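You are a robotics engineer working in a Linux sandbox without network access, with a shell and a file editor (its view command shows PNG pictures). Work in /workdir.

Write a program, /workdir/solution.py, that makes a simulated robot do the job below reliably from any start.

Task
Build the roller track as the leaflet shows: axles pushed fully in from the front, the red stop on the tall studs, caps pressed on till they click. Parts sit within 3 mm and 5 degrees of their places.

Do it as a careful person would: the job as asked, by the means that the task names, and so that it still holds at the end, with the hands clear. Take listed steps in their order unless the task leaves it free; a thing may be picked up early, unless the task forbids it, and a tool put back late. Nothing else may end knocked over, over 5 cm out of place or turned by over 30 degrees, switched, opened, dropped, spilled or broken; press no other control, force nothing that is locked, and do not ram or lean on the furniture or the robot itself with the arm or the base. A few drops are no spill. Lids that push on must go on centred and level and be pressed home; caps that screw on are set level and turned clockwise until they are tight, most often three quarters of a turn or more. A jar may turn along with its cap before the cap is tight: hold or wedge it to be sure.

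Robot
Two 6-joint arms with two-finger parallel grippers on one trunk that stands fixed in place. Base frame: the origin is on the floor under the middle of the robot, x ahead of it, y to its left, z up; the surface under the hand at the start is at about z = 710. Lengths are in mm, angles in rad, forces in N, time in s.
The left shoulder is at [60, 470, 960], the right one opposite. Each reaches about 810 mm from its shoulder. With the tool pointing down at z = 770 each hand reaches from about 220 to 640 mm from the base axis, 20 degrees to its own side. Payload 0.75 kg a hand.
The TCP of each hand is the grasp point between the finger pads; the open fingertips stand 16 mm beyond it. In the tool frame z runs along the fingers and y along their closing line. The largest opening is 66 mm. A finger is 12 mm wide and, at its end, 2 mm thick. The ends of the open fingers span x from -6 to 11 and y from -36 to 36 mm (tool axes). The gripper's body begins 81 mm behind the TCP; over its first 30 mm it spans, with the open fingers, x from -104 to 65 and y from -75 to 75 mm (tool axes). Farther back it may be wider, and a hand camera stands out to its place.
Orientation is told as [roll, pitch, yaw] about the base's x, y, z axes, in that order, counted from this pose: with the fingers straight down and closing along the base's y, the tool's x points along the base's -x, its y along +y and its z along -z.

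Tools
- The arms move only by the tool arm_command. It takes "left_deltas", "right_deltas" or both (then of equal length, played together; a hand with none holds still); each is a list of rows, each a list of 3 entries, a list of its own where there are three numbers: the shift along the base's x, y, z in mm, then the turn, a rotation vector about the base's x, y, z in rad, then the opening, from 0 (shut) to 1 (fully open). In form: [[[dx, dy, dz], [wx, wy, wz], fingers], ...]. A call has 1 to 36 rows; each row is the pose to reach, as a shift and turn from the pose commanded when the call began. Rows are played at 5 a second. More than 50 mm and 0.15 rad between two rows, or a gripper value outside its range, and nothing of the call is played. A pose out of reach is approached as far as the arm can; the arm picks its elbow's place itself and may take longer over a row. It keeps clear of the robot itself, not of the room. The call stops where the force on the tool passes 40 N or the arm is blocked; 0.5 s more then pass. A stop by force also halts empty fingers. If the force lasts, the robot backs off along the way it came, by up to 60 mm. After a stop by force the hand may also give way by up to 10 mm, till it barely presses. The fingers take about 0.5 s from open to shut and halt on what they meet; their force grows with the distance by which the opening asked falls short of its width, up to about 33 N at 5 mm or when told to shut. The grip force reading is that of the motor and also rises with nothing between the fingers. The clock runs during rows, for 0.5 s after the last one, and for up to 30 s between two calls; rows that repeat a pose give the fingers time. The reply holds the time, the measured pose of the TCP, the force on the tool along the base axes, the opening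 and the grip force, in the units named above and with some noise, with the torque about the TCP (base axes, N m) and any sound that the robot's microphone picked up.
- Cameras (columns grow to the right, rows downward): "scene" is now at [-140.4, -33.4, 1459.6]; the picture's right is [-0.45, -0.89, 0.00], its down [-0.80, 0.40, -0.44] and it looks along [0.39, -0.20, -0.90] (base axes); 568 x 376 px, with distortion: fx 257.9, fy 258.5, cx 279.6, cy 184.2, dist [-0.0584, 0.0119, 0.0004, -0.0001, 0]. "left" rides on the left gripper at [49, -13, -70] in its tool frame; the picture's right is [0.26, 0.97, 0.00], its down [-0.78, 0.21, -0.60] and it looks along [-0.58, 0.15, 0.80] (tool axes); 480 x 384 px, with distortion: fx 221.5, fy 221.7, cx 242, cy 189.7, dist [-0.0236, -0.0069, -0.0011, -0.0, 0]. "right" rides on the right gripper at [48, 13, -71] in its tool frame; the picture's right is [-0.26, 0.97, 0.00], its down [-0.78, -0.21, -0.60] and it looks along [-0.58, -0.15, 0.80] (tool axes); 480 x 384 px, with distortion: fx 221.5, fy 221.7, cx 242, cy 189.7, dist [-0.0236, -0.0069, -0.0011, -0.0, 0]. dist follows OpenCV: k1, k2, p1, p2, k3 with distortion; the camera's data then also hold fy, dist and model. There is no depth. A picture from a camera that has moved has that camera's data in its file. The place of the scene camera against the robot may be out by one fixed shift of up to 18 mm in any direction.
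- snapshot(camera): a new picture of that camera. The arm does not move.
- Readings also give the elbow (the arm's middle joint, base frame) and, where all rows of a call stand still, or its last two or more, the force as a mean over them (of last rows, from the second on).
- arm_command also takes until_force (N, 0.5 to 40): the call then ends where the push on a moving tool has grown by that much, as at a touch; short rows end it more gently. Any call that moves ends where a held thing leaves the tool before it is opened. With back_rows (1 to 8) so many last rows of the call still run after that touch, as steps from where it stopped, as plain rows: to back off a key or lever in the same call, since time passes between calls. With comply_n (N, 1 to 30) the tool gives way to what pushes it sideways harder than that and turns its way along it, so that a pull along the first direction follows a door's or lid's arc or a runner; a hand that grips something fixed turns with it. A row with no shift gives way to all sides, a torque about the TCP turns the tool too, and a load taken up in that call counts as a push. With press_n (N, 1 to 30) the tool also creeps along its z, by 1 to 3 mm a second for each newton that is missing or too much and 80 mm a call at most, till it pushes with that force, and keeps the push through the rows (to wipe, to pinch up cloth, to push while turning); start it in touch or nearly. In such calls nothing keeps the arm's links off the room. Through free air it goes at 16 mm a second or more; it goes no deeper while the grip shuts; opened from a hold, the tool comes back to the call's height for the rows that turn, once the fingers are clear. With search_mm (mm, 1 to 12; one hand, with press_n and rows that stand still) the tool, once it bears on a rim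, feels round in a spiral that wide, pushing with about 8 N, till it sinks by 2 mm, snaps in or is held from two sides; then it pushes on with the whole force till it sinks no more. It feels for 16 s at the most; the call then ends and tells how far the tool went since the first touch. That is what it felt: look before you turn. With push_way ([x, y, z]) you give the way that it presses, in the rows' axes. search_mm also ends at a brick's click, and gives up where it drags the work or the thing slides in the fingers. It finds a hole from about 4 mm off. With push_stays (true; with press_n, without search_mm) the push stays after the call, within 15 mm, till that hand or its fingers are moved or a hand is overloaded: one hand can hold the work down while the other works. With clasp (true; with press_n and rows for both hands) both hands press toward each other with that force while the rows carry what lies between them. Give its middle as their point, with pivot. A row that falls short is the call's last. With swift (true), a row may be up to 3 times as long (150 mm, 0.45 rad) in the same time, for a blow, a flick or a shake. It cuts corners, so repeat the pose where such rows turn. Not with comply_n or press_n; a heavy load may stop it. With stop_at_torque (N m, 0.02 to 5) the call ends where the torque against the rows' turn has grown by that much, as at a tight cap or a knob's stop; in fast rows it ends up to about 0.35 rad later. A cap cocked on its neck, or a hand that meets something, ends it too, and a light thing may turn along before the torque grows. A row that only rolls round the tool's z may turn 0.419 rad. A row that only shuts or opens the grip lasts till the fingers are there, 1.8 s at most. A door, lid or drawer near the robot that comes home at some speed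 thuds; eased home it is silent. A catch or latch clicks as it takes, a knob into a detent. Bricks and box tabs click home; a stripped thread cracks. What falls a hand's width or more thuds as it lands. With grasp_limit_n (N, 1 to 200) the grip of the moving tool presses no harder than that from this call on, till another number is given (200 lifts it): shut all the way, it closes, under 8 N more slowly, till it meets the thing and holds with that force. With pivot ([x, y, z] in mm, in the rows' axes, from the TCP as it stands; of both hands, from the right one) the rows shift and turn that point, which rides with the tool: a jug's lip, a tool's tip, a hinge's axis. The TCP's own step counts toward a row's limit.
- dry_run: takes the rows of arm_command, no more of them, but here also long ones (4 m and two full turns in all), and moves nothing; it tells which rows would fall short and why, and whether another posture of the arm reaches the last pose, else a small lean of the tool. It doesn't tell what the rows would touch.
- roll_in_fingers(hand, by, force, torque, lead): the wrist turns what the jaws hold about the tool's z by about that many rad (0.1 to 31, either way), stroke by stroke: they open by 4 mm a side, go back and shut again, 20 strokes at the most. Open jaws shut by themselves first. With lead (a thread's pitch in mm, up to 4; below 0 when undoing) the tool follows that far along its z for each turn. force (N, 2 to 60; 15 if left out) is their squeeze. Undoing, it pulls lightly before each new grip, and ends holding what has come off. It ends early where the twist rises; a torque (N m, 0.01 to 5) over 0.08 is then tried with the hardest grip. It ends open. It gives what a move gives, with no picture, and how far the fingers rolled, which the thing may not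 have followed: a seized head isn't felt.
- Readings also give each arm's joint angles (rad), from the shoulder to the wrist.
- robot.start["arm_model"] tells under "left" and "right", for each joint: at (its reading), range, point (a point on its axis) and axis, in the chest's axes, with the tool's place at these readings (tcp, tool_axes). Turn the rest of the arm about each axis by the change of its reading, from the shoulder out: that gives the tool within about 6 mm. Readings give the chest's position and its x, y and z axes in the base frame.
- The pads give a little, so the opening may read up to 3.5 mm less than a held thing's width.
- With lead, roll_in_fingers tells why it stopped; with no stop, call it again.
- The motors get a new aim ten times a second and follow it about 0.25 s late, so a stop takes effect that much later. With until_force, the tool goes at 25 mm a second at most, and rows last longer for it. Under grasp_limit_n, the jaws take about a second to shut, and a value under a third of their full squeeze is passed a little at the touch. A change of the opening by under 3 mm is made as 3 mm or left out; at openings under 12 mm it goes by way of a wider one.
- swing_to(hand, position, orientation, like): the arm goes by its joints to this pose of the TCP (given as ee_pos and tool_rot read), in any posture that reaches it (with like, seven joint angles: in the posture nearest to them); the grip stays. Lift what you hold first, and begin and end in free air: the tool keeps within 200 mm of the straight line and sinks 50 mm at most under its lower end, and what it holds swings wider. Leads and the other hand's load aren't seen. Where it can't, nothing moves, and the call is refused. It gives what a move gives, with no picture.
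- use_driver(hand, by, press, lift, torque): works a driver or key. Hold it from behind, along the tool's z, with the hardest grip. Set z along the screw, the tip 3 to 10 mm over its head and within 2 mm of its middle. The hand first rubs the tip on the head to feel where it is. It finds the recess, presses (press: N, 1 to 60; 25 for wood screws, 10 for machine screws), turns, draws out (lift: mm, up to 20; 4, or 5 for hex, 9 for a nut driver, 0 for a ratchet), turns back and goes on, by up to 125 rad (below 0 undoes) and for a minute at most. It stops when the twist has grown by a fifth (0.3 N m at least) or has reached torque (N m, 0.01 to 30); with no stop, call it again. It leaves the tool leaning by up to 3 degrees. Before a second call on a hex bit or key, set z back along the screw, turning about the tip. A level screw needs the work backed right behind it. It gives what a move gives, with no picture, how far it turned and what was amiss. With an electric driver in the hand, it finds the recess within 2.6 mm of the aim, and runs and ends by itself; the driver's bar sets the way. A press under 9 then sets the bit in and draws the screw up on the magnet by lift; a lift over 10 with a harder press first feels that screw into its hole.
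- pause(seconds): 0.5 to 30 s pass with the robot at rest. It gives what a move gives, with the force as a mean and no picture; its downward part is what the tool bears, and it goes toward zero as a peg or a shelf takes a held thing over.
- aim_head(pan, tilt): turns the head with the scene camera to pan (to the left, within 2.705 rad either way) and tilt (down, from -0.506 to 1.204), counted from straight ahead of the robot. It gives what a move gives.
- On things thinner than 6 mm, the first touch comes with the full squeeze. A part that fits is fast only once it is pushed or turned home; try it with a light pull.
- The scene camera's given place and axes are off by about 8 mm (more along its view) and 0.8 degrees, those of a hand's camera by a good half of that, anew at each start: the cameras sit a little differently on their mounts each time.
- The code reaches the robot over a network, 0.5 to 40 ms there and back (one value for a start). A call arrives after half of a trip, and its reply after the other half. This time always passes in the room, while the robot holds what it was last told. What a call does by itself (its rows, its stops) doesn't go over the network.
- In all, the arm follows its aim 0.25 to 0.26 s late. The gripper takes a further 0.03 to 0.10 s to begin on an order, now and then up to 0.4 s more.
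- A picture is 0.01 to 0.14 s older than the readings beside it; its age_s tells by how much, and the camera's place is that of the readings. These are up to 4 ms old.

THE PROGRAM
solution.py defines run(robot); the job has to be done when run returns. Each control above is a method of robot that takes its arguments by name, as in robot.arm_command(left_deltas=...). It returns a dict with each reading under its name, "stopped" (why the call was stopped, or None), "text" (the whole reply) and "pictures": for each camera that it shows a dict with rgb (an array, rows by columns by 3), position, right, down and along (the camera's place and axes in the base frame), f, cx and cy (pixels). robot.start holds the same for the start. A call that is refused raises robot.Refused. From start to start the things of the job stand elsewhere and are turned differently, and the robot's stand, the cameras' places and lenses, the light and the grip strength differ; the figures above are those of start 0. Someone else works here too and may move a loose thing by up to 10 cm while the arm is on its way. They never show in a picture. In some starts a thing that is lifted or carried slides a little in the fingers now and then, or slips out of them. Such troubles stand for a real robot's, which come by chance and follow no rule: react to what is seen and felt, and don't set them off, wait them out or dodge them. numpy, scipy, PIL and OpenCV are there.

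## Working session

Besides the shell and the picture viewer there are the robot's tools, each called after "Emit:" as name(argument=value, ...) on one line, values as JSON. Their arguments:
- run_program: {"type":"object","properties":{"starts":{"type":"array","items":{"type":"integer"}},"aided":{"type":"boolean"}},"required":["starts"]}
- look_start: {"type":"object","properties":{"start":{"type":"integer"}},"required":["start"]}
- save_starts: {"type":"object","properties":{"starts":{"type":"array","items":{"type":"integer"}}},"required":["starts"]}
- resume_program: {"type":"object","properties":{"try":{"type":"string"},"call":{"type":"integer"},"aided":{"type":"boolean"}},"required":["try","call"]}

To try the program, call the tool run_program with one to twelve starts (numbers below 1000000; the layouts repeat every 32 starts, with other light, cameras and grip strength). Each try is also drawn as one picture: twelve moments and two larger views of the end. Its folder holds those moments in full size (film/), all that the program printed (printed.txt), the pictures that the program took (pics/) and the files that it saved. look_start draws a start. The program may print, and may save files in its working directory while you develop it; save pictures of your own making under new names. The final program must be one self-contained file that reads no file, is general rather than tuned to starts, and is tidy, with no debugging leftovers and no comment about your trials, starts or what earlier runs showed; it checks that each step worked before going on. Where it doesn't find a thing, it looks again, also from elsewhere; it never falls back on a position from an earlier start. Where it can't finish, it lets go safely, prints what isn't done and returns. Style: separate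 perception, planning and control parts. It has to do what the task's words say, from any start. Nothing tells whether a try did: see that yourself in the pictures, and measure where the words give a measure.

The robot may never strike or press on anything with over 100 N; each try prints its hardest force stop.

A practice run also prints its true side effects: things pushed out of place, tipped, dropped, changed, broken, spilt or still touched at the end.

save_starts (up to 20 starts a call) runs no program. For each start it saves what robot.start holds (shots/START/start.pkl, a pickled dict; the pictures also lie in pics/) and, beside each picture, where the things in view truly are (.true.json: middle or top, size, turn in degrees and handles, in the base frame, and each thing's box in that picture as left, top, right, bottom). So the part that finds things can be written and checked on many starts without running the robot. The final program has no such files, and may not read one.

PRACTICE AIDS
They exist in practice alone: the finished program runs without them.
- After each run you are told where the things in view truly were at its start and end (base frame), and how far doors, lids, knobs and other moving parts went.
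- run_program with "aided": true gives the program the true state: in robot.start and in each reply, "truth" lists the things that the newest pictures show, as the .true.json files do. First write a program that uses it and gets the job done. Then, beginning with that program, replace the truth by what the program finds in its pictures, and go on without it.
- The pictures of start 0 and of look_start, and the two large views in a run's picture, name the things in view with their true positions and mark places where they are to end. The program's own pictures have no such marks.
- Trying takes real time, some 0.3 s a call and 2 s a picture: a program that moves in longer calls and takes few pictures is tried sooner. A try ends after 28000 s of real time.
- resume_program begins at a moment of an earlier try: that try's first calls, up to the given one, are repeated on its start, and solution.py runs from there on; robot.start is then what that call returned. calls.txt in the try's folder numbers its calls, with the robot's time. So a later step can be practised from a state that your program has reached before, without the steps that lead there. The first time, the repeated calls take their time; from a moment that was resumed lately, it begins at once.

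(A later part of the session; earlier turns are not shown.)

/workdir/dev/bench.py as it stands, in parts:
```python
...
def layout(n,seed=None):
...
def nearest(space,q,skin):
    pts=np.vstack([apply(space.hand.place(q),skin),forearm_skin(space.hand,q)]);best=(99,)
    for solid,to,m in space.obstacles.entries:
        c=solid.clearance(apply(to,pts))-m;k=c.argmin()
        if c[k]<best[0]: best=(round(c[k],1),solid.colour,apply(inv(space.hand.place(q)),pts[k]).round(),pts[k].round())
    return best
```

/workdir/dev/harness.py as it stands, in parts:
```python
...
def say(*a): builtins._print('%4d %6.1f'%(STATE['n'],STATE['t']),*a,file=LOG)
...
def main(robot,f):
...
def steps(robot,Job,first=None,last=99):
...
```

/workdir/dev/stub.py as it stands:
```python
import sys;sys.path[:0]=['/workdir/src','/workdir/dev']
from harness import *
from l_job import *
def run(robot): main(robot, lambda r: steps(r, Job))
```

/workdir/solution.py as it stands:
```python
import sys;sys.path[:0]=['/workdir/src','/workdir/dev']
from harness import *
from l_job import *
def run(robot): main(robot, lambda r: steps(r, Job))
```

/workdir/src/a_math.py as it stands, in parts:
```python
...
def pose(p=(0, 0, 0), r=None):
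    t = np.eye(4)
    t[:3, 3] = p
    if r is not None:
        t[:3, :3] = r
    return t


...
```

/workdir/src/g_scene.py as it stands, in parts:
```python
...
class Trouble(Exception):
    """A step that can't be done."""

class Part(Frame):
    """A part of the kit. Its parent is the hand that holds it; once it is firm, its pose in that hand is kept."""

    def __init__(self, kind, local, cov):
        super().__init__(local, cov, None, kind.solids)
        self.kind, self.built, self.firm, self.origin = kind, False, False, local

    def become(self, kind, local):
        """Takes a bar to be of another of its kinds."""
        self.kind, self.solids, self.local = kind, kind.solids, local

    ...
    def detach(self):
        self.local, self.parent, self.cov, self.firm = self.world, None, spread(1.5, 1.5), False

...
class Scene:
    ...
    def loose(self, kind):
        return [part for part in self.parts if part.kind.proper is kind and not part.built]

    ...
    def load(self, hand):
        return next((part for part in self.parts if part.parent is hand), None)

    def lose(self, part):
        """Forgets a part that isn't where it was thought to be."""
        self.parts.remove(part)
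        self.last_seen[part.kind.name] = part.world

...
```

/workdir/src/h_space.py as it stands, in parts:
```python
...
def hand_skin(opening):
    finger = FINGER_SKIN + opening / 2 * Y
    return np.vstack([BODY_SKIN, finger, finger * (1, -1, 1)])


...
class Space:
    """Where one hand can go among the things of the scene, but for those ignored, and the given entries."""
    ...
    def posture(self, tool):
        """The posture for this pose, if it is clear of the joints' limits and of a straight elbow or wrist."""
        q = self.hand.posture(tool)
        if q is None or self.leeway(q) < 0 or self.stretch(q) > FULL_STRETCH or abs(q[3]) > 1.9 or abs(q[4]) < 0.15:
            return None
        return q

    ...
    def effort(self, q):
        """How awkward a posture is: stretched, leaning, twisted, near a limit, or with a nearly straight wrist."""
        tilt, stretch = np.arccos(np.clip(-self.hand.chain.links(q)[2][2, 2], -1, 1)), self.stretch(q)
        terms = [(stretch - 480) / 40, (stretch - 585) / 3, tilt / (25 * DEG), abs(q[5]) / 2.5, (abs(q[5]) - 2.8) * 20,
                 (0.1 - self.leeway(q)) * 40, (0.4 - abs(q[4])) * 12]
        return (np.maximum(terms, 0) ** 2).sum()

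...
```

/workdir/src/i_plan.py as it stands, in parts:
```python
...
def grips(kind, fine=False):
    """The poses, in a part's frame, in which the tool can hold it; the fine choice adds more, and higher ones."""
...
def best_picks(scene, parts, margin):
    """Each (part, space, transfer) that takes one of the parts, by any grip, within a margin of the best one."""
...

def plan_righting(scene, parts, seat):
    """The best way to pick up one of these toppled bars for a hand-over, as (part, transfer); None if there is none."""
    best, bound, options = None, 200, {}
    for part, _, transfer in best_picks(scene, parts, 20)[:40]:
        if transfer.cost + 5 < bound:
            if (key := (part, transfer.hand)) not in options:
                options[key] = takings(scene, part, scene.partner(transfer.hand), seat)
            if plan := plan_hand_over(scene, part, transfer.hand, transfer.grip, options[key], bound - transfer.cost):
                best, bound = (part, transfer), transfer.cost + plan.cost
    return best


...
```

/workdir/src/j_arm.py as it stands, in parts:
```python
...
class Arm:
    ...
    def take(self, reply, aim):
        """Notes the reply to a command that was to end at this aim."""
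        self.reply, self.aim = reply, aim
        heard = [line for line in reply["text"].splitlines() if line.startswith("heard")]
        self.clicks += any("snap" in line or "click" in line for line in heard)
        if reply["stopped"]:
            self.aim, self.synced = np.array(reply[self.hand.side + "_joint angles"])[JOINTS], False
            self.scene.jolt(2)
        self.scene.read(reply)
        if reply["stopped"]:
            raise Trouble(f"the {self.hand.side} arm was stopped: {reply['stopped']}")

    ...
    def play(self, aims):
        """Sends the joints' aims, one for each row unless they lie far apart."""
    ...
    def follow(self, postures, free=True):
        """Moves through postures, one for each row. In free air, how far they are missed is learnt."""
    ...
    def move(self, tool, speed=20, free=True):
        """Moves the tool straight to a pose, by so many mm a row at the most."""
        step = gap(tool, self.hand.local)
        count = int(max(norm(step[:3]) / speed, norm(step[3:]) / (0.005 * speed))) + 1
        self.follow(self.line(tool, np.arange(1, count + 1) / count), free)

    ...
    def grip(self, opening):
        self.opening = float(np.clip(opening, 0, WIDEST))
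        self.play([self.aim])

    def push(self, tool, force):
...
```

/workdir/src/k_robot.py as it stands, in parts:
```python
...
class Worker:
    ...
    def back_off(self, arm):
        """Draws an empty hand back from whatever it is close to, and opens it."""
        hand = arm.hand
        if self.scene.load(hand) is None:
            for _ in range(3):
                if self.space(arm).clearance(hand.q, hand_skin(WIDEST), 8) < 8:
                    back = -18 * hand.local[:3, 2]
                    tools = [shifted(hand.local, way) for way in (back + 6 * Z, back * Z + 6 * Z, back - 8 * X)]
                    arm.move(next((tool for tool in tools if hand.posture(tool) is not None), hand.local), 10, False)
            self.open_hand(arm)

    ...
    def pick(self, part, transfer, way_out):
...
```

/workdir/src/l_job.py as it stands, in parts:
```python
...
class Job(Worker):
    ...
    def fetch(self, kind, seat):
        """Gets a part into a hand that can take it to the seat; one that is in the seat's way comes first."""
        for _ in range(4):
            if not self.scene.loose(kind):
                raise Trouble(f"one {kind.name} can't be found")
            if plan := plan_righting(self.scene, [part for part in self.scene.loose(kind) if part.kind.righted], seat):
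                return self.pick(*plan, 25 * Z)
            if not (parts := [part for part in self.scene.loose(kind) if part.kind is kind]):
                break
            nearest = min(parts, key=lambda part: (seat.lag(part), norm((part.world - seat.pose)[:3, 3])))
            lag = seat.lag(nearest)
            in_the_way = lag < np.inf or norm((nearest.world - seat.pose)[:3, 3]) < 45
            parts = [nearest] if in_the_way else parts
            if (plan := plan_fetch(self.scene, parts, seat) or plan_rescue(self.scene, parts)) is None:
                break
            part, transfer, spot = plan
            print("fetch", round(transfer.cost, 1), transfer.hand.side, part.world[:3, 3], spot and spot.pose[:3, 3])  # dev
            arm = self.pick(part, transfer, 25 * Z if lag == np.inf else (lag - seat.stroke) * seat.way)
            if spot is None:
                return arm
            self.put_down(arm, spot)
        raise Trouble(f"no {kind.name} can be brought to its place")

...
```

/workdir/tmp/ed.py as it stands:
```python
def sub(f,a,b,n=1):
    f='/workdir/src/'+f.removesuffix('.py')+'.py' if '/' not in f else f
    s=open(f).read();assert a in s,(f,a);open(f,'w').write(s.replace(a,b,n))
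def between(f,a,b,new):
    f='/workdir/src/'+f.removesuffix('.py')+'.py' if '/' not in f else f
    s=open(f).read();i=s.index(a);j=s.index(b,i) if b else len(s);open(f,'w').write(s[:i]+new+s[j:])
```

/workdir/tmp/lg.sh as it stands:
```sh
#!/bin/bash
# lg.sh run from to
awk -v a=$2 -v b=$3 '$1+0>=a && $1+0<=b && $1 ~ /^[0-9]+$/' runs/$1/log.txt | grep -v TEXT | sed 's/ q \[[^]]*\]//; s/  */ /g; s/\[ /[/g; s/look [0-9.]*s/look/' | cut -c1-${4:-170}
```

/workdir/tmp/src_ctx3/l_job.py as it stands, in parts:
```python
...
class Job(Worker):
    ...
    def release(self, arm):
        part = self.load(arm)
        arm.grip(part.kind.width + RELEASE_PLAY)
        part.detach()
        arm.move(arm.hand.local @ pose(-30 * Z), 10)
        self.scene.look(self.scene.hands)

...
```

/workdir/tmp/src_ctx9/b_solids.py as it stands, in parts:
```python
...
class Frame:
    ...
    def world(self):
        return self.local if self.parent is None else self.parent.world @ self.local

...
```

```bash
cd /workdir && cat > tmp/t7.py <<'E'
import sys;sys.path[:0]=['/workdir/dev']
from bench import *
for n in (19,14):
  for upto in (0,1):
    job,c=layout(n);s=job.scene
    rails=s.loose(RAIL);print([r.world[:3,3] for r in rails])
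    if upto: rails[0].local=pose((48,0,33));rails[0].built=True
    p=rails[-1];p.become(FLAT_RAIL,pose((-104,-19,7)))
    for hand in s.hands:
        sp=Space(s,hand,(),[p]);k=FLAT_RAIL
        g=list(grips(k))[0]
        for g in list(grips(k))[:18:9]:
            q=sp.posture(p.world@g)
            print(n,upto,hand.side,None if q is None else (round(sp.effort(q),1),nearest(sp,q,hand_skin(k.width+REACH_PLAY)),nearest(sp,q,hand_skin(k.width))))
E
python3 tmp/t7.py 2>&1 | tail -30
```

```text
[array([-159. ,   -0.5,   21. ]), array([-201. ,   82.5,   21. ])]
19 0 left None
19 0 left None
19 0 right (np.float64(1.0), (np.float64(-2.1), 'blue', array([ 16., -47., -25.]), array([-151.,   -7.,   43.])), (np.float64(2.5), 'board', array([ 6., 21., 16.]), array([-83., -17.,   2.])))
19 0 right (np.float64(0.3), (np.float64(-2.1), 'blue', array([ 16.,  47., -25.]), array([-151.,  -31.,   43.])), (np.float64(2.5), 'board', array([ 6., 21., 16.]), array([-125.,  -21.,    2.])))
[array([-159. ,   -0.5,   21. ]), array([-201. ,   82.5,   21. ])]
19 1 left None
19 1 left None
19 1 right (np.float64(1.0), (np.float64(2.5), 'board', array([ 6., 27., 16.]), array([-77., -17.,   2.])), (np.float64(2.5), 'board', array([ 6., 21., 16.]), array([-83., -17.,   2.])))
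19 1 right (np.float64(0.3), (np.float64(2.5), 'board', array([ 6., 27., 16.]), array([-131.,  -21.,    2.])), (np.float64(2.5), 'board', array([ 6., 21., 16.]), array([-125.,  -21.,    2.])))
[array([-160. ,    0.5,   21. ]), array([-100. ,  -23.5,   21. ])]
14 0 left None
14 0 left None
14 0 right (np.float64(0.9), (np.float64(-1.3), 'blue', array([ 16., -47., -25.]), array([-151.,   -7.,   43.])), (np.float64(2.5), 'board', array([ -1., -21.,  16.]), array([-125.,  -24.,    3.])))
14 0 right (np.float64(0.1), (np.float64(-1.3), 'blue', array([ 16.,  47., -25.]), array([-151.,  -31.,   43.])), (np.float64(2.5), 'board', array([-1., 21., 16.]), array([-125.,  -14.,    2.])))
[array([-160. ,    0.5,   21. ]), array([-100. ,  -23.5,   21. ])]
14 1 left None
14 1 left None
14 1 right (np.float64(0.9), (np.float64(2.5), 'board', array([ -1., -27.,  16.]), array([-131.,  -24.,    3.])), (np.float64(2.5), 'board', array([ -1., -21.,  16.]), array([-125.,  -24.,    3.])))
14 1 right (np.float64(0.1), (np.float64(2.5), 'board', array([-1., 27., 16.]), array([-131.,  -14.,    2.])), (np.float64(2.5), 'board', array([-1., 21., 16.]), array([-125.,  -14.,    2.])))
```

```bash
cd /workdir && cat > tmp/e1.py <<'E'
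from ed import *
sub('i_plan','''def plan_righting(scene, parts, seat):
    """The best way to pick up one of these toppled bars for a hand-over, as (part, transfer); None if there is none."""
    best, bound, options = None, 200, {}''','''def plan_righting(scene, parts, seat, bound=200):
    """The best way to pick up one of these toppled bars for a hand-over, as (part, transfer); None if there is none."""
    best, options = None, {}''')
between('l_job','''            if plan := plan_righting(self.scene, [part''','''            nearest = min(parts''','''            parts = [part for part in self.scene.loose(kind) if part.kind is kind]
            toppled = [part for part in self.scene.loose(kind) if part not in parts]
            if plan := plan_righting(self.scene, toppled, seat, 50 if parts else 200):
                return self.pick(*plan, 25 * Z)
            if not parts:
                break
''')
E
PYTHONPATH=$PYTHONPATH:tmp python3 tmp/e1.py && cp dev/stub.py solution.py && grep checkpoint runs/030_start115/log.txt | tail -5; grep -c . runs/030_start115/calls.txt
```

```text
 640  776.1 == checkpoint axle; resume call 640 cpu 133
 712  864.5 == checkpoint axle; resume call 712 cpu 145
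 789  959.8 == checkpoint axle; resume call 789 cpu 158
 866 1052.2 == checkpoint axle; resume call 866 cpu 170
 940 1160.9 == checkpoint axle; resume call 940 cpu 190
1323
```

Emit:
run_program(starts=[14,115])

```text
start 14: the program ran to its end; ended at 421 s after 179 calls; force stops 1, the hardest at 40 N; side effects: none; picture: runs/032_start14/film.png
truly, at the start (base frame, mm): blue side rail middle [258.0, -205.0, 743.0], turned -90.0 degrees; blue side rail middle [318.0, -229.0, 743.0], turned 94.0 degrees; orange roller middle [289.0, 111.0, 737.0], turned -90.0 degrees; headed axle middle [304.0, -420.0, 734.0], turned -90.0 degrees; orange roller middle [289.0, 53.0, 737.0], turned -90.0 degrees; headed axle middle [304.0, -470.0, 734.0], turned -90.0 degrees; orange roller middle [288.0, -5.0, 737.0], turned -90.0 degrees; headed axle middle [304.0, -520.0, 734.0], turned -90.0 degrees; orange roller middle [401.0, 111.0, 737.0], turned -90.0 degrees; headed axle middle [456.0, -420.0, 734.0], turned -90.0 degrees; orange roller middle [401.0, 53.0, 737.0], turned -90.0 degrees; headed axle middle [456.0, -470.0, 734.0], turned -90.0 degrees; orange roller middle [400.0, -5.0, 737.0], turned -90.0 degrees; headed axle middle [456.0, -520.0, 734.0], turned -90.0 degrees; red end stop middle [521.0, -205.0, 733.0], turned -90.0 degrees; yellow stud cap middle [499.0, 115.0, 730.0], turned -90.0 degrees
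truly, at the end (base frame, mm): blue side rail middle [315.0, -202.0, 755.0], turned -93.0 degrees; blue side rail middle [412.0, -208.0, 755.0], turned 87.0 degrees; orange roller middle [282.0, 111.0, 737.0], turned -90.0 degrees; headed axle middle [297.0, -420.0, 734.0], turned -90.0 degrees; orange roller middle [281.0, 53.0, 737.0], turned -90.0 degrees; headed axle middle [297.0, -470.0, 734.0], turned -90.0 degrees; orange roller middle [281.0, -5.0, 737.0], turned -90.0 degrees; headed axle middle [296.0, -520.0, 734.0], turned -90.0 degrees; orange roller middle [394.0, 111.0, 737.0], turned -90.0 degrees; headed axle middle [449.0, -420.0, 734.0], turned -90.0 degrees; orange roller middle [393.0, 53.0, 737.0], turned -90.0 degrees; headed axle middle [449.0, -470.0, 734.0], turned -90.0 degrees; orange roller middle [393.0, -5.0, 737.0], turned -90.0 degrees; headed axle middle [448.0, -520.0, 734.0], turned -90.0 degrees; red end stop middle [514.0, -206.0, 733.0], turned -90.0 degrees; yellow stud cap middle [492.0, 114.0, 730.0], turned -90.0 degrees
FAILED 3 no clear way was found

start 115: the program ran to its end; ended at 1465 s after 1159 calls; force stops 0; side effects: none; picture: runs/032_start115/film.png
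truly, at the start (base frame, mm): blue side rail middle [358.0, -105.0, 743.0], turned -90.0 degrees; blue side rail middle [317.0, -22.0, 743.0], turned 91.0 degrees; orange roller middle [389.0, 211.0, 737.0], turned -90.0 degrees; headed axle middle [404.0, -320.0, 734.0], turned -90.0 degrees; orange roller middle [389.0, 153.0, 737.0], turned -90.0 degrees; headed axle middle [404.0, -370.0, 734.0], turned -90.0 degrees; orange roller middle [389.0, 95.0, 737.0], turned -90.0 degrees; headed axle middle [404.0, -420.0, 734.0], turned -90.0 degrees; orange roller middle [501.0, 211.0, 737.0], turned -90.0 degrees; headed axle middle [556.0, -320.0, 734.0], turned -90.0 degrees; orange roller middle [501.0, 153.0, 737.0], turned -90.0 degrees; headed axle middle [556.0, -370.0, 734.0], turned -90.0 degrees; orange roller middle [501.0, 95.0, 737.0], turned -90.0 degrees; headed axle middle [556.0, -420.0, 734.0], turned -90.0 degrees; red end stop middle [621.0, -105.0, 733.0], turned -90.0 degrees; yellow stud cap middle [581.0, 230.0, 730.0], turned 175.0 degrees
truly, at the end (base frame, mm): blue side rail middle [471.0, -104.0, 755.0], turned -90.0 degrees; blue side rail middle [567.0, -105.0, 755.0], turned 90.0 degrees; orange roller middle [519.0, -167.0, 763.0], turned -90.0 degrees; headed axle middle [514.0, 1.0, 764.0], turned -90.0 degrees; orange roller middle [519.0, -41.0, 763.0], turned -90.0 degrees; headed axle middle [514.0, -84.0, 764.0], turned -90.0 degrees; orange roller middle [519.0, -209.0, 763.0], turned -90.0 degrees; headed axle middle [514.0, -41.0, 764.0], turned -90.0 degrees; orange roller middle [519.0, -126.0, 763.0], turned -90.0 degrees; headed axle middle [514.0, -126.0, 764.0], turned -90.0 degrees; orange roller middle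 [519.0, -84.0, 763.0], turned -90.0 degrees; headed axle middle [514.0, -168.0, 764.0], turned -90.0 degrees; orange roller middle [520.0, 0.0, 763.0], turned -90.0 degrees; headed axle middle [514.0, -209.0, 764.0], turned -90.0 degrees; red end stop middle [518.0, -248.0, 787.0], turned -180.0 degrees; yellow stud cap middle [566.0, -248.0, 807.0], turned 99.0 degrees
```

```bash
cd /workdir; grep -E "TROUBLE|===|STOPPED|hand over|choose|fetch|placed|heard|BLOCKED" runs/032_start14/log.txt | cut -c1-200; echo; grep -E "TROUBLE|STOPPED|hand over|choose|BLOCKED" runs/032_start115/log.txt | cut -c1-200
```

```text
   0    0.0 === step 0 survey []
  20   42.5 === step 1 bring_forward []
  21   43.6 === step 2 rail [48]
  21   43.6 fetch 2.0 right [-100.9  -23.9   21.1] None
  68   92.3 placed rail 308/0.94 [0.1 0.7]
  69   93.7 === step 3 rail [-48]
  69   93.7 fetch 5.8 right [-160.5   -0.3   20.9] None
 113  151.3 STOPPED arm_command stopped in row 1 (right hand): the force on the tool passed its limit at 40 N (the readings are from after the stop); the commanded pose is now the measured one
 113  151.3 TROUBLE 0 the right arm was stopped: stopped in row 1 (right hand): the force on the tool passed its limit at 40 N (the readings are from after the stop); the commanded pose is now the mea
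 114  159.0 TROUBLE 1 no clear way was found
 115  160.7 TROUBLE 2 no clear way was found
 116  162.3 TROUBLE 3 no clear way was found
 117  164.0 TROUBLE 4 no clear way was found
 118  165.6 TROUBLE 5 no clear way was found
 119  167.2 TROUBLE 6 no clear way was found
 120  168.8 TROUBLE 7 no clear way was found
 133  214.0 TROUBLE 0 the rail would not go down
 150  281.4 TROUBLE 1 the rail would not go down
 170  380.3 TROUBLE 2 the rail would not go down
 179  421.2 === retire None

 140  184.7 BLOCKED roller 28.3 0 [ 1.7  0.3 -3.9]
 149  195.5 BLOCKED roller 28.3 1 [ 1.4  0.5 -3.9]
```

View /workdir/runs/032_start14/film.png

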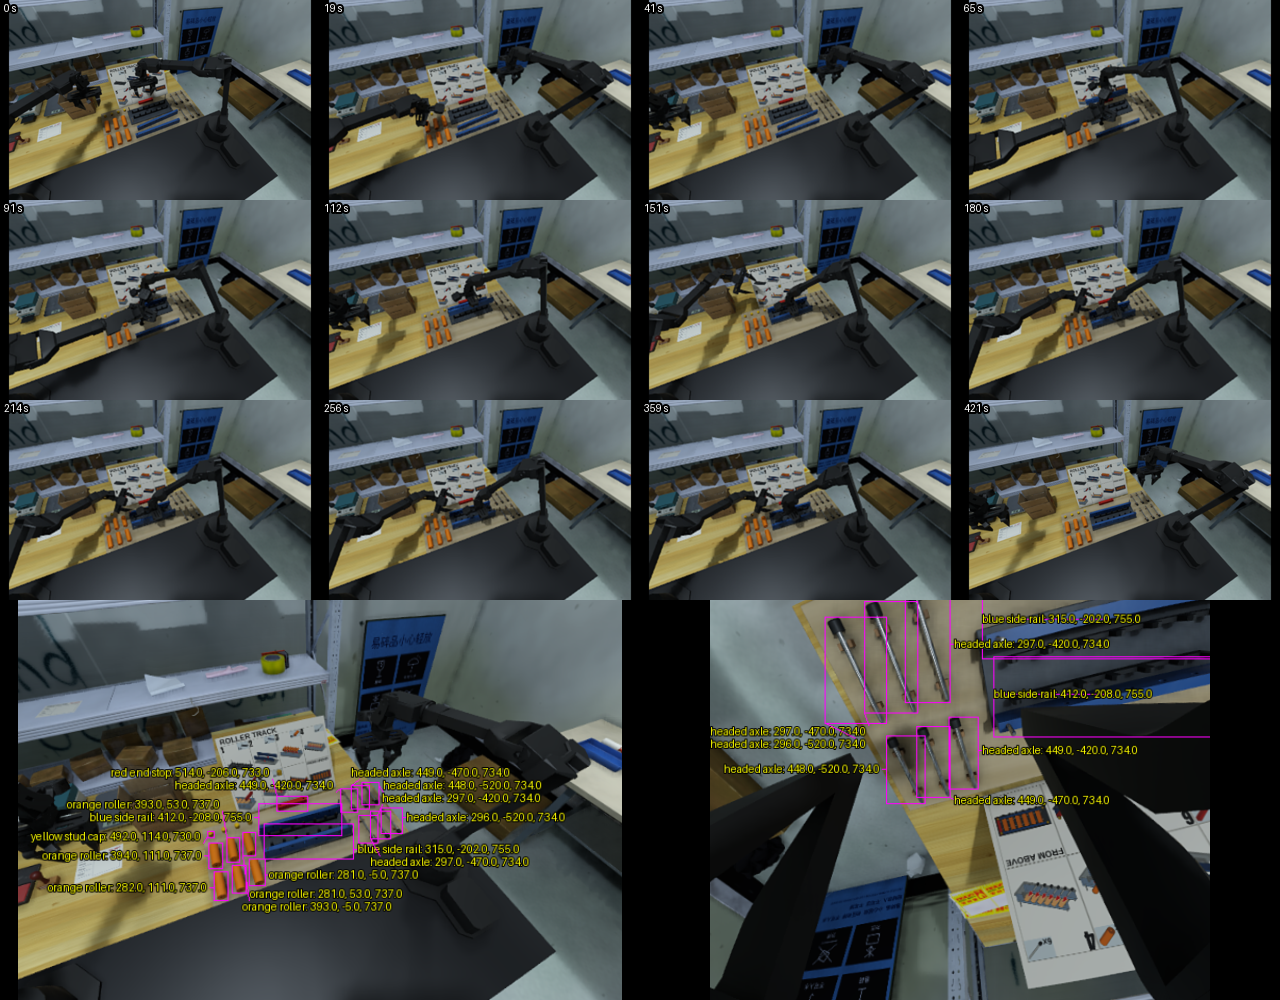

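```bash
cd /workdir && tmp/lg.sh 032_start14 84 135 190
```

```text
 85 120.0 look kit 1187/0.90 l [1.2 -0.3 0.5 0. 0.3 -0.1] r [0.5 0.2 0.2 -0.1 0.1 -0. ] rail [-0. -0. 0.2 -0. 0.1 0. ] 146/0.88
 86 121.2 move r 1 miss [-0.2 -0.6 -1.6 -0.2 0. -0.2] F [1.0, 1.2, 0.3] w 13.7
 88 121.2 look kit 1239/0.86 l [0.2 -0.3 0.8 -0.2 -0.1 0. ] r [0.5 -0. 0.4 -0. 0. -0.1] rail [0. 0. -0.2 0. -0.1 0. ] 163/0.91
 88 121.2 keys [-0.5 -0.7 -0.6 1. -0.7 -1.3]
 89 122.2 move r 1 miss [0. -0.8 -0.7 -0.2 0.1 0.1] F [1.1, -1.0, -0.3] w 13.7
 91 122.2 look kit 1217/0.88 l [0. -0.1 0.1 -0. -0. -0. ] r [-0.2 0.1 -0.7 -0. 0.1 -0.1] rail [0. -0. 0.1 -0. 0. 0. ] 170/0.96
 91 122.2 keys [-0.2 -1. -0.7 -0.5 -1. -2.1]
 92 130.3 move r 36 miss [-0.3 0.2 -1.8 -0.1 0. -0.2] F [0.7, 0.1, -0.4] w 13.7
 94 130.3 look kit 1210/0.86 l [-0.2 0.1 -0.2 0.1 0.1 -0.1] r [0.2 -0. 0. -0.1 0. 0. ] rail [-0. 0. -0. -0. -0.1 -0.1] 184/0.96
 94 130.3 keys [-0.4 0.1 -1.5 -0.1 0.1 -1.8]
 94 130.3 keys [-0.4 0.1 66.2 -0.1 0.1 65.9]
 95 131.4 move r 1 miss [0.1 -0.5 -0.8 -0.2 -0.1 0. ] F [1.0, 1.0, 0.2] w 13.7
 97 131.4 look kit 1222/0.88 l [0. -0.1 -0.1 -0. 0. 0. ] r [0.4 0.2 0.5 0. -0.1 0. ] rail [0.1 0. -0.1 0. 0.1 0.1] 203/0.97
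 97 131.4 keys [0.3 -0.4 0.4 0.6 -0.5 -0.8]
 98 132.5 move r 1 miss [0.5 -0.9 -1.4 -0.2 -0. -0.1] F [-0.7, 0.3, 0.3] w 13.7
 100 132.5 look kit 1221/0.86 l [0.1 -0. -0. -0. 0. 0. ] r [-0.3 0.5 -0.1 0. 0. 0. ] rail [-0. 0. 0.1 -0. 0. -0. ] 207/0.96
 100 132.5 keys [0.2 -0.5 -1.1 0.3 -0.5 -2.2]
 100 132.5 keys [0.2 -0.5 54.1 0.3 -0.5 53. ]
 101 140.6 move r 36 miss [0.6 -0.1 -1.1 -0.1 -0.1 -0.2] F [-0.2, 0.5, 0.2] w 13.7
 103 140.6 look kit 1171/0.85 l [0. 0.1 0. 0. -0. -0. ] r [-0.5 -0.2 -0.4 -0.1 0.1 -0. ] rail [-0. -0. 0.1 0. -0. -0. ] 211/0.97
 103 140.6 keys [-0.6 -0.5 -1.2 0.6 -0.5 -2. ]
 103 140.6 keys [-0.6 -0.5 44.5 0.6 -0.5 43.7]
 104 141.7 move r 1 miss [-0.3 -0.1 -1.1 -0.2 0.3 -0.1] F [-1.0, -0.2, -0.4] w 13.7
 106 141.7 look kit 1136/0.87 l [-0. -0. -0. 0. -0. 0.] r [0.1 -0.3 -0.2 -0. -0. -0.1] rail [0. 0. -0.1 0. -0.1 0. ] 211/0.98
 106 141.7 keys [-0.7 -0.5 -0.6 -0.1 -0.5 -1.6]
 107 142.9 move r 2 miss [0.3 -0.1 -1.5 -0.2 0.2 -0.1] F [1.1, 0.6, 0.4] w 13.7
 109 142.9 look kit 965/0.84 l [-0. -0. -0. 0. -0. -0.] r [-0.1 0. 0.2 0. -0.2 0. ] rail [-0.1 0. 0. -0. 0. -0. ] 209/0.94
 109 142.9 keys [-0. -0. -0.9 0.3 -0. -1.5]
 110 144.4 move r 3 miss [0.1 -0.7 0.3 -0.1 0.1 -0.1] F [0.4, 0.9, 7.8] w 13.7
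 112 144.4 register 0.01 146/0.36 [-0. 0.2 0.1 0. 0. 0. ]
 112 144.4 register 1 147/0.37 [-0.1 0.2 0.1 0. 0. 0. ]
 112 144.4 register 0.003 147/0.36 [-0. 0.2 0.1 0. 0. 0. ]
 112 144.4 register 0.03 147/0.37 [-0. 0.2 0.1 0. 0. 0. ]
 112 144.4 register 0 157/0.11 [-0. -42. -0.3 0. -0. 0. ]
 112 144.4 register right False [-5.3 4.5 3. 1.5 0.4 -3.8] 5.6s
 112 144.4 look kit 937/0.76 l [-0.1 -0. -0.1 0. 0. -0. ] r [-0.1 0.3 -0.2 -0. 0. -0. ] rail [-0. -0. 0.1 0. 0. 0. ] 173/0.76
 112 144.4 keys [-0.3 -0.4 0.3 0.2 -0.4 -0.2]
 113 151.3 STOPPED arm_command stopped in row 1 (right hand): the force on the tool passed its limit at 40 N (the readings are from after the stop); the commanded pose is now the measured on
 113 151.3 TROUBLE 0 the right arm was stopped: stopped in row 1 (right hand): the force on the tool passed its limit at 40 N (the readings are from after the stop); the commanded pose is no
 113 151.3 approach 5.5
 114 159.0 move l 32 miss [0.5 -0.2 5. 0.5 0.3 -0.1] F [4.4, -2.9, 0.8] w 66.1
 114 159.0 TROUBLE 1 no clear way was found
 114 159.0 approach 3.9
 115 160.7 move l 1 miss [-0.2 -0.3 4.4 0.2 0.3 0.2] F [4.6, -2.4, 2.2] w 66.1
 115 160.7 TROUBLE 2 no clear way was found
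 115 160.7 approach 10.1
 116 162.3 move l 1 miss [-0.2 -0.3 4.7 0.1 0.2 0.2] F [4.0, -2.3, 1.8] w 66.1
 116 162.3 TROUBLE 3 no clear way was found
 116 162.3 approach 8.3
 117 164.0 move l 1 miss [-0.2 -0.3 4.7 0.1 0.2 0.2] F [3.2, -0.6, 0.9] w 66.1
 117 164.0 TROUBLE 4 no clear way was found
 117 164.0 approach 11.2
 118 165.6 move l 1 miss [-1. 0.1 2.9 0.2 0.3 0.2] F [4.6, -2.0, 2.4] w 66.1
 118 165.6 TROUBLE 5 no clear way was found
 118 165.6 approach 4.8
 119 167.2 move l 1 miss [-0.3 -0.3 2.9 0.1 0.1 0.2] F [4.4, -2.4, 1.4] w 66.1
 119 167.2 TROUBLE 6 no clear way was found
 119 167.2 approach 8.4
 120 168.8 move l 1 miss [-1. 0.1 2.1 0.1 0.1 0.2] F [4.8, -1.7, 1.6] w 66.1
 120 168.8 TROUBLE 7 no clear way was found
 120 168.8 FAILED 3 no clear way was found
 120 168.8 approach 0.1
 121 170.6 move r 3 miss [16.8 1.3 8.9 1.1 -2.1 -0.9] F [16.8, 1.6, -7.7] w 23.6
 123 179.9 move l 35 miss [2.3 1.3 3.7 -0. -0.7 0.9] F [-4.7, 5.7, 2.6] w 66.1
 125 179.9 register 0.01 613/0.27 [-4.2 42.6 4.6 0. -0. 0. ]
 125 179.9 register 1 743/0.33 [-0.2 4.7 3. 0. 0. -0. ]
 125 179.9 register 0.003 593/0.20 [-17.7 39. -6.5 -0. -0.1 0. ]
 125 179.9 register 0.03 614/0.43 [-4.3 8.7 4.3 0. -0. 0. ]
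 125 179.9 register 0 632/0.16 [-28.4 29.4 -3.7 -0. -0.1 0. ]
 125 179.9 register left False [-7.3 1.2 -6. 1.6 -1.4 -1. ] 5.0s
 125 179.9 register 0.01 244/0.27 [2.9 5.5 -10.9 0. -0. 0.1]
 125 179.9 register 1 261/0.44 [-3.4 -2.4 -4.2 0. -0. -0. ]
 125 179.9 register 0.003 323/0.15 [-11.6 -9.7 6.8 -0. 0. 0.1]
 125 179.9 register 0.03 279/0.35 [-6.7 -1.8 -0.4 0. -0. -0. ]
 125 179.9 register 0 263/0.27 [-1.6 -5.2 -3.8 0. 0. 0.1]
 125 179.9 register right False [-5.5 4.8 3.1 1.5 0.5 -3.8] 4.8s
 125 179.9 look kit 1290/0.33 l [-0.2 -1.1 1.5 0.4 0.5 0.3] r [0.9 1. 0. 0. 0.2 0. ] rail [3.1 0.2 2.4 0. 0.9 -0.1] 245/0.23
 125 179.9 relocate rail 245 0.23 -> 240 0.29 score 0.46 [10.2 0.2 3. ] [0. 1.2 0.1]
 125 179.9 keys [15.8 3.1 23.5 19.7 2.9 31.9]
 126 191.5 move r 3 miss [15.6 1.4 4.2 1.6 -2.2 -0.3] F [19.5, 4.3, -3.1] w 25.5
 128 191.5 register 0.01 617/0.23 [-3.2 49.2 3.6 0. -0. 0. ]
 128 191.5 register 1 601/0.45 [-2.3 9.5 4.1 -0. -0. -0. ]
 128 191.5 register 0.003 643/0.28 [-3.8 55.4 0.6 -0. -0. 0. ]
 128 191.5 register 0.03 600/0.44 [-2.5 9.4 4.1 -0. -0. -0. ]
 128 191.5 register 0 639/0.26 [-30.2 18.7 -13.6 -0. -0.1 0. ]
 128 191.5 register left False [-7.5 0.1 -4.5 2. -0.9 -0.6] 4.8s
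 128 191.5 register 0.01 196/0.25 [4.5 7.6 -26.6 0.1 -0. 0.1]
 128 191.5 register 1 274/0.45 [-3.7 -0.3 -4.3 0. -0. -0. ]
 128 191.5 register 0.003 270/0.27 [-3.3 -2.6 -3.9 0. 0. 0.1]
 128 191.5 register 0.03 286/0.41 [-6.6 3.4 -1.2 0. -0. -0. ]
 128 191.5 register 0 289/0.16 [-5.3 -1.1 -3.5 0. -0. 0.1]
 128 191.5 register right False [-4.6 5.7 3.1 1.6 0.6 -3.8] 4.8s
 128 191.5 look kit 1249/0.33 l [0.3 -0.3 0.8 -0. -0.1 0.2] r [0.2 0.2 0. 0. -0.1 0. ] rail [1.9 0.1 2.7 -0. 1.3 -0.4] 271/0.19
 128 191.5 relocate rail 271 0.19 -> 280 0.22 score 0.46 [10.7 0.1 2.4] [-0. 0.8 0.3]
 128 191.5 keys [16.3 2.5 0.1 17.8 2.4 8.1]
 130 191.5 register 0.01 611/0.27 [-4.1 35.8 0.1 0. -0. 0. ]
 130 191.5 register 1 601/0.42 [-2.2 9.6 2. -0. -0. -0. ]
 130 191.5 register 0.003 625/0.27 [-4.6 54.7 -3. -0. -0. 0. ]
 130 191.5 register 0.03 596/0.42 [-2.2 9.6 2. -0. -0. -0. ]
 130 191.5 register 0 602/0.18 [-20.8 35.5 0.6 -0. -0.1 -0. ]
 130 191.5 register left False [-7.3 -0.2 -3.7 2. -0.9 -0.5] 5.1s
 130 191.5 register 0.01 279/0.24 [-0.3 1.4 -6.6 0. 0. 0.1]
 130 191.5 register 1 269/0.41 [-3.5 -3.5 -4.2 0. -0. -0. ]
 130 191.5 register 0.003 270/0.31 [-3.6 -1.2 -3.8 0. 0. 0. ]
 130 191.5 register 0.03 274/0.36 [-9.2 -2.6 2. -0. -0. -0. ]
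 130 191.5 register 0 269/0.31 [-3.6 -1.2 -3.8 0. 0. 0.1]
 130 191.5 register right False [-4.3 5.9 3.1 1.6 0.6 -3.8] 5.1s
 130 191.5 look kit 1239/0.35 l [-0.6 -0.1 -0.1 0.1 -0. 0.2] r [-0.3 -0.1 0. -0.2 -0. 0. ] rail [2.8 0.1 5.2 0.4 2.9 -0.8] 272/0.28
 130 191.5 relocate rail 272 0.28 -> 274 0.21 score 0.48 [9.9 0.2 2.9] [0. 1. 0.2]
 130 191.5 keys [15.9 2.3 24.6 17.6 2.2 31.5]
 131 214.0 move r 3 miss [15.5 1.4 4.6 1.2 -2.1 -0.1] F [16.4, 1.8, 2.2] w 24.7
 133 214.0 register 0.01 582/0.27 [-1.5 44.9 1.7 0. -0. -0. ]
 133 214.0 register 1 610/0.41 [-0.7 10.1 2.7 -0. -0. -0. ]
 133 214.0 register 0.003 612/0.23 [-2.3 50.2 0.3 0. -0. -0. ]
 133 214.0 register 0.03 596/0.47 [-3. 6.7 6.8 0. -0. 0. ]
 133 214.0 register 0 644/0.21 [-32.2 13.7 -13.9 -0. -0.1 0.1]
 133 214.0 register left False [-7.9 -0.3 -3.8 2.1 -0.9 -0.3] 5.7s
 133 214.0 register 0.01 259/0.31 [-4.1 -1.4 -3.7 0. -0. 0. ]
 133 214.0 register 1 293/0.41 [0.7 -1.5 -0. 0. 0. 0. ]
 133 214.0 register 0.003 269/0.33 [-3.2 -1.4 -3.9 0. 0. 0. ]
 133 214.0 register 0.03 294/0.34 [-9.2 -5.6 2. 0. -0. -0. ]
 133 214.0 register 0 401/0.15 [-23.6 -24.5 22.2 -0. 0. 0.1]
 133 214.0 register right False [-4.7 5.8 3.2 1.4 0.5 -3.8] 5.6s
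 133 214.0 look kit 1158/0.35 l [-0.1 0.2 0.4 0. -0. 0.1] r [0.2 0. 0. 0.1 -0. -0.1] rail [1.7 0.3 2.3 0. 0.8 -0.3] 245/0.18
 133 214.0 relocate rail 245 0.18 -> 252 0.17 score 0.44 [10.2 -0.1 -4.3] [-0.1 -4.1 0.7]
 133 214.0 keys [16.5 2.2 1.5 17.1 2.1 7.7]
 133 214.0 TROUBLE 0 the rail would not go down
 133 214.0 approach 2.7
 134 227.5 move r 3 miss [13.6 9.1 8.7 2.1 -2.7 0.1] F [18.3, 10.5, -3.5] w 24.3
```

```bash
cd /workdir && python3 - <<'E'
import pickle,numpy as np
np.set_printoptions(precision=2,suppress=True,linewidth=200)
C,M=pickle.load(open('runs/032_start14/calls.pkl','rb'))
for n,name,k,r in C:
    if 104<=n<=114 and n!=114:
        for a,b in k.items(): print(n,name,a,[ (np.round(x[0],1).tolist(),round(x[2],2)) for x in b][:4])
        print('   ',r['right_ee_pos'],r['right_tool_rot'],r['right_contact_force'],r['right_moment'],r['right_grip_width'],r['right_joint angles'],r['right_elbow'])
E
ls runs/032_start14/fit | tail -30 | head -8; cat tmp/pics.py | head -20
```

```text
104 arm_command right_deltas [([-0.1, 1.0, -8.8], 0.0)]
    [371.4, -203.8, 799.0] [0.002, 0.035, 1.635] [-1.0, -0.2, -0.4] [-0.04, 0.12, 0.05] 13.7 [0.721, 0.478, 0.0, 1.822, -0.037, 0.864, -0.892] [204.0, -343.8, 1198.9]
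107 arm_command right_deltas [([-0.3, 0.2, -8.8], 0.0), ([-0.3, 0.5, -16.6], 0.0)]
    [372.2, -202.9, 782.5] [0.0, 0.033, 1.637] [1.1, 0.6, 0.4] [-0.07, 0.14, 0.01] 13.7 [0.721, 0.517, 0.0, 1.826, -0.037, 0.82, -0.892] [209.8, -338.0, 1191.1]
110 arm_command right_deltas [([0.1, -0.1, -7.7], 0.0), ([0.0, -0.0, -14.0], 0.0), ([-0.1, 0.0, -20.3], 0.0)]
    [372.0, -203.1, 764.2] [0.002, 0.031, 1.639] [0.4, 0.9, 7.8] [-0.33, 0.05, 0.04] 13.7 [0.719, 0.559, 0.0, 1.831, -0.035, 0.773, -0.895] [218.1, -332.0, 1183.0]
113 arm_command right_deltas [([0.0, 0.0, 0.0], 0.32)]
    [371.8, -203.1, 764.1] [0.002, 0.028, 1.634] [-0.8, -0.4, -0.5] [0.09, -0.08, -0.06] 20.5 [0.719, 0.559, 0.0, 1.833, -0.031, 0.77, -0.894] [218.1, -332.0, 1183.0]
0078.jpg
0081.jpg
0085.jpg
0088.jpg
0091.jpg
0094.jpg
0097.jpg
0100.jpg
import sys;sys.path[:0]=['/workdir/dev']
from offline import *
ims=[]
for a in sys.argv[1:]:
    run,n=a.split(':');run=run.replace('s','_start');L=at(run,int(n));f=files(run)[L['shot']]
    im=cv2.imread(f);cv2.putText(im,a,(5,15),0,0.5,(255,255,255));ims.append(im)
viz.montage([cv2.resize(i,None,fx=0.9,fy=0.9) for i in ims],3,'/workdir/tmp/m.png')
```

View /workdir/runs/032_start14/fit/0112.jpg

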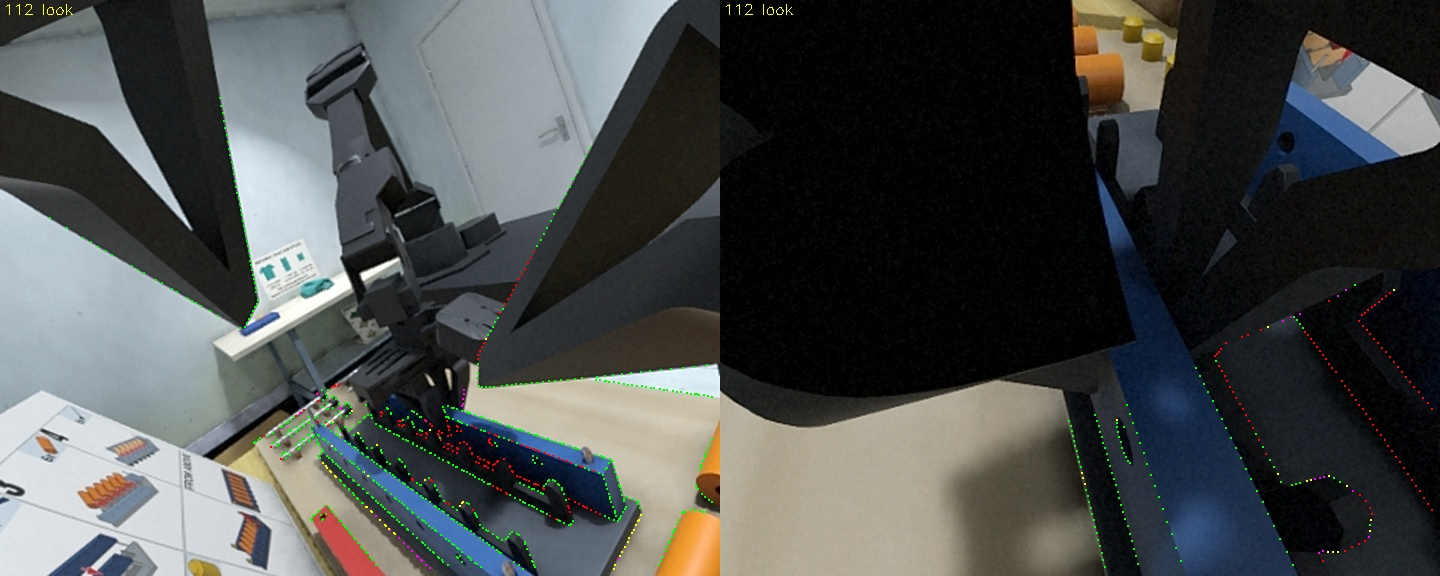

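```bash
cd /workdir && grep -H STOPPED runs/0[23]*/log.txt | sed 's/runs.//; s/.log.txt//; s/arm_command//' | cut -c1-130; sed -n 113p runs/032_start14/calls.txt | cut -c1-300; grep " 113 " runs/032_start14/log.txt | cut -c1-250
```

```text
020_start1: 790  839.4 STOPPED  stopped in row 5 (right hand): the held thing left the tool; the commanded pose is now the measure
020_start11: 525  550.7 STOPPED  stopped in row 5 (right hand): the held thing left the tool; the commanded pose is now the measur
020_start11: 707  781.3 STOPPED  stopped in row 20 (right hand): the force on the tool passed its limit at 40 N (the readings are 
020_start14:  34   55.1 STOPPED  stopped in row 8 (right hand): the held thing left the tool; the commanded pose is now the measur
020_start14:  70  114.5 STOPPED  stopped in row 12 (right hand): the held thing left the tool; the commanded pose is now the measu
020_start21:  65   78.4 STOPPED  stopped in row 11 (right hand): the held thing left the tool; the commanded pose is now the measu
021_start14: 274  302.8 STOPPED  stopped in row 2 (right hand): the force on the tool passed its limit at 47 N (the readings are f
022_start14: 214  172.5 STOPPED  stopped in row 1 (right hand): the held thing left the tool; the commanded pose is now the measur
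023_start38: 134  149.6 STOPPED  stopped in row 6 (right hand): the force on the tool passed its limit at 40 N (the readings are f
023_start38: 135  152.1 STOPPED  stopped in row 9 (right hand): the arm was blocked; the commanded pose is now the measured one
023_start41:  47   79.2 STOPPED  stopped in row 5 (right hand): the arm was blocked; the commanded pose is now the measured one
023_start41:  49   81.8 STOPPED  stopped in row 3 (right hand): the arm was blocked; the commanded pose is now the measured one
023_start41:  51   83.6 STOPPED swing_to stopped (right hand): the arm was blocked; the commanded pose is now the measured one
023_start41:  52   85.1 STOPPED  stopped in row 2 (right hand): the arm was blocked; the commanded pose is now the measured one
023_start41:  53   86.5 STOPPED  stopped in row 2 (right hand): the arm was blocked; the commanded pose is now the measured one
023_start41:  54   88.0 STOPPED  stopped in row 2 (right hand): the arm was blocked; the commanded pose is now the measured one
024_start38: 863  936.0 STOPPED  stopped in row 4 (right hand): the held thing left the tool; the commanded pose is now the measur
024_start78: 410  459.7 STOPPED  stopped in row 29 (right hand): the held thing left the tool; the commanded pose is now the measu
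030_start115: 953 1195.0 STOPPED  stopped in row 5 (right hand): the held thing left the tool; the commanded pose is now the measu
030_start141: 856 1058.1 STOPPED  stopped in row 8 (right hand): the held thing left the tool; the commanded pose is now the measu
030_start78: 529  726.5 STOPPED  stopped in row 3 (right hand): the held thing left the tool; the commanded pose is now the measur
030_start99:  71  142.2 STOPPED  stopped in row 1 (right hand): the force on the tool passed its limit at 40 N (the readings are f
032_start14: 113  151.3 STOPPED  stopped in row 1 (right hand): the force on the tool passed its limit at 40 N (the readings are f
113 151.3 s arm_command
 113  151.3 STOPPED arm_command stopped in row 1 (right hand): the force on the tool passed its limit at 40 N (the readings are from after the stop); the commanded pose is now the measured one
 113  151.3 TEXT arm_command stops so far: 1, the hardest at 40 N
 113  151.3 TEXT arm_command stopped in row 1 (right hand): the force on the tool passed its limit at 40 N (the readings are from after the stop); the commanded pose is now the measured one
 113  151.3 TROUBLE 0 the right arm was stopped: stopped in row 1 (right hand): the force on the tool passed its limit at 40 N (the readings are from after the stop); the commanded pose is now the measured one
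 113  151.3 approach 5.5
```

```bash
cd /workdir && tmp/lg.sh 030_start99 64 73 170 | grep -v register; python3 - <<'E'
import pickle,numpy as np
np.set_printoptions(precision=2,suppress=True,linewidth=200)
for run,a0 in (('030_start99',71),('032_start14',113)):
  C,M=pickle.load(open('runs/%s/calls.pkl'%run,'rb'))
  for n,name,k,r in C:
    if a0-3<=n<=a0:
        for a,b in k.items(): print(n,name,a,[ (np.round(x[0],2).tolist(),np.round(x[1],3).tolist(),round(x[2],2)) for x in b][:4])
        print('   ',r['time'],r['right_ee_pos'],r['right_tool_rot'],r['right_contact_force'],r['right_moment'],r['right_grip_width'],r['right_finger_force'],r['right_joint angles'])
E
```

```text
 64 137.5 look kit 766/0.72 r [-1. -1.2 -0.5 0.1 0.1 0. ]
 64 137.5 target rail 143/0.63 [-0.5 -0.4 -0.9]
 65 138.6 move r 2 miss [0.3 1.9 -0.1 -0.2 0.1 -0.1] F [-2.3, -2.5, 2.5] w 65.9
 66 138.6 look kit 732/0.64 r [-0.9 0.2 0.2 -0. 0.1 0.2]
 66 138.6 target rail 142/0.68 [-0.4 0. -1.3]
 67 139.9 move r 3 miss [1.9 2.8 1.6 0.5 -0.4 0. ] F [-0.9, -0.3, 2.2] w 25.9
 68 139.9 look kit 536/0.51 r [-0.5 -0. 0.1 -0.1 -0. -0. ]
 68 139.9 close 167/0.47 [1.1 2.7 3.5]
 69 141.2 move r 2 miss [-0.9 -0.7 0.9 -0.1 -0.1 -0.2] F [-0.1, 0.3, 2.5] w 25.9
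 70 141.2 look kit 495/0.51 r [-0.5 0.5 -0.4 -0. 0. 0. ]
 70 141.2 close 166/0.56 [-1.4 0.7 0.7]
 71 142.2 STOPPED arm_command stopped in row 1 (right hand): the force on the tool passed its limit at 40 N (the readings are from after the stop); the commanded pose is 
 71 142.2 TROUBLE 1 the right arm was stopped: stopped in row 1 (right hand): the force on the tool passed its limit at 40 N (the readings are from after the stop); the c
 72 143.3 move r 3 miss [2.2 2.9 6.3 1.1 -0.2 0.1] F [2.2, 2.7, -3.1] w 0.0
 73 144.9 fetch 11.4 right [-183.2 2.5 15. ] [-112. 0. 21.]
69 arm_command right_deltas [([-1.78, -4.49, -6.03], [-0.002, 0.009, 0.003], 0.39), ([-1.56, -5.88, -10.66], [0.001, 0.015, 0.005], 0.39)]
    141.2 [306.9, -196.2, 750.8] [-0.342, 0.012, 1.571] [-0.1, 0.3, 2.5] [-0.13, 0.01, -0.04] 25.9 0.1 [0.993, 0.459, 0.0, 2.185, -0.771, 0.428, 0.117]
71 arm_command right_deltas [([0.0, 0.0, 0.0], [0.0, 0.0, 0.0], 0.0)]
    142.2 [306.2, -195.0, 751.5] [-0.346, 0.009, 1.574] [-0.2, 1.4, 1.4] [-0.07, -0.01, -0.04] 2.1 0.2 [0.997, 0.456, 0.0, 2.187, -0.778, 0.426, 0.126]
110 arm_command right_deltas [([0.14, -0.05, -7.73], [-0.002, 0.004, -0.002], 0.0), ([0.03, -0.02, -14.0], [-0.001, 0.005, -0.001], 0.0), ([-0.08, 0.01, -20.26], [0.0, 0.005, -0.0], 0.0)]
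    144.4 [372.0, -203.1, 764.2] [0.002, 0.031, 1.639] [0.4, 0.9, 7.8] [-0.33, 0.05, 0.04] 13.7 21.8 [0.719, 0.559, 0.0, 1.831, -0.035, 0.773, -0.895]
113 arm_command right_deltas [([0.0, 0.0, 0.0], [0.0, 0.0, 0.0], 0.32)]
    151.3 [371.8, -203.1, 764.1] [0.002, 0.028, 1.634] [-0.8, -0.4, -0.5] [0.09, -0.08, -0.06] 20.5 0.1 [0.719, 0.559, 0.0, 1.833, -0.031, 0.77, -0.894]
```

```bash
cd /workdir && cat > tmp/e1.py <<'E'
from ed import *
sub('g_scene','''class Part(Frame):''','''class Stopped(Trouble):
    """A move that the robot has cut short."""


class Part(Frame):''')
sub('j_arm','''raise Trouble(f"the {self.hand.side} arm was stopped''','''raise Stopped(f"the {self.hand.side} arm was stopped''')
sub('j_arm','''        self.opening = float(np.clip(opening, 0, WIDEST))
        self.play([self.aim])
''','''        """Opens or shuts the fingers; if a stop halts them on their way, they are sent on once more."""
        self.opening = float(np.clip(opening, 0, WIDEST))
        try:
            self.play([self.aim])
        except Stopped:
            self.follow([self.hand.q], False)
''')
sub('k_robot','''        arm.grip(part.kind.width + RELEASE_PLAY)
        part.detach()
''','''        part.detach()
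        arm.grip(part.kind.width + RELEASE_PLAY)
''')
sub('k_robot','''        if self.scene.load(hand) is None:
            for _ in range(3):''','''        if self.scene.load(hand) is None:
            if hand.opening > arm.opening + 3:
                arm.grip(hand.opening + RELEASE_PLAY)
            for _ in range(3):''')
E
PYTHONPATH=$PYTHONPATH:tmp python3 tmp/e1.py
cat > dev/topple.py <<'E'
import sys;sys.path[:0]=['/workdir/src','/workdir/dev']
from harness import *
from l_job import *
class Rough(Job):
    def tip(s,part,angle,lift):
        _,_,tr=best_picks(s.scene,[part],3)[0]
        for _,_,t in best_picks(s.scene,[part],10):
            if abs(t.grip[1,3])<8 and abs(t.grip[1,2])<0.1: tr=t;break
        home=part.world;arm=s.pick(part,tr,25*Z)
        t=pose(home[:3,3]+lift*Z,rot(Y*angle*DEG)@part.world[:3,:3])
        arm.move(t@inv(part.local),10);part.detach();arm.grip(66);s.scene.lose(part)
        arm.move(arm.hand.local@pose(-50*Z));s.back_off(arm);say('TIPPED',part.kind.name)
    def bring_forward(s):
        if not s.scene.setbacks:
            x=-s.scene.hands[0].base[0,3];rails=sorted(s.scene.loose(RAIL),key=lambda r:r.world[0,3])
            if x<440: s.tip(s.scene.loose(STOP)[0],55,8);s.tip(rails[1],-38,3) if 0 else s.tip(rails[0],38,3)
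            elif x<490: s.tip(rails[1],38,3)
            else: s.tip(rails[0],-38,3)
def run(robot): main(robot, lambda r: steps(r, Rough, first=(1,2,3,16)))
E
cp dev/topple.py solution.py
```

```text
(no output)
```

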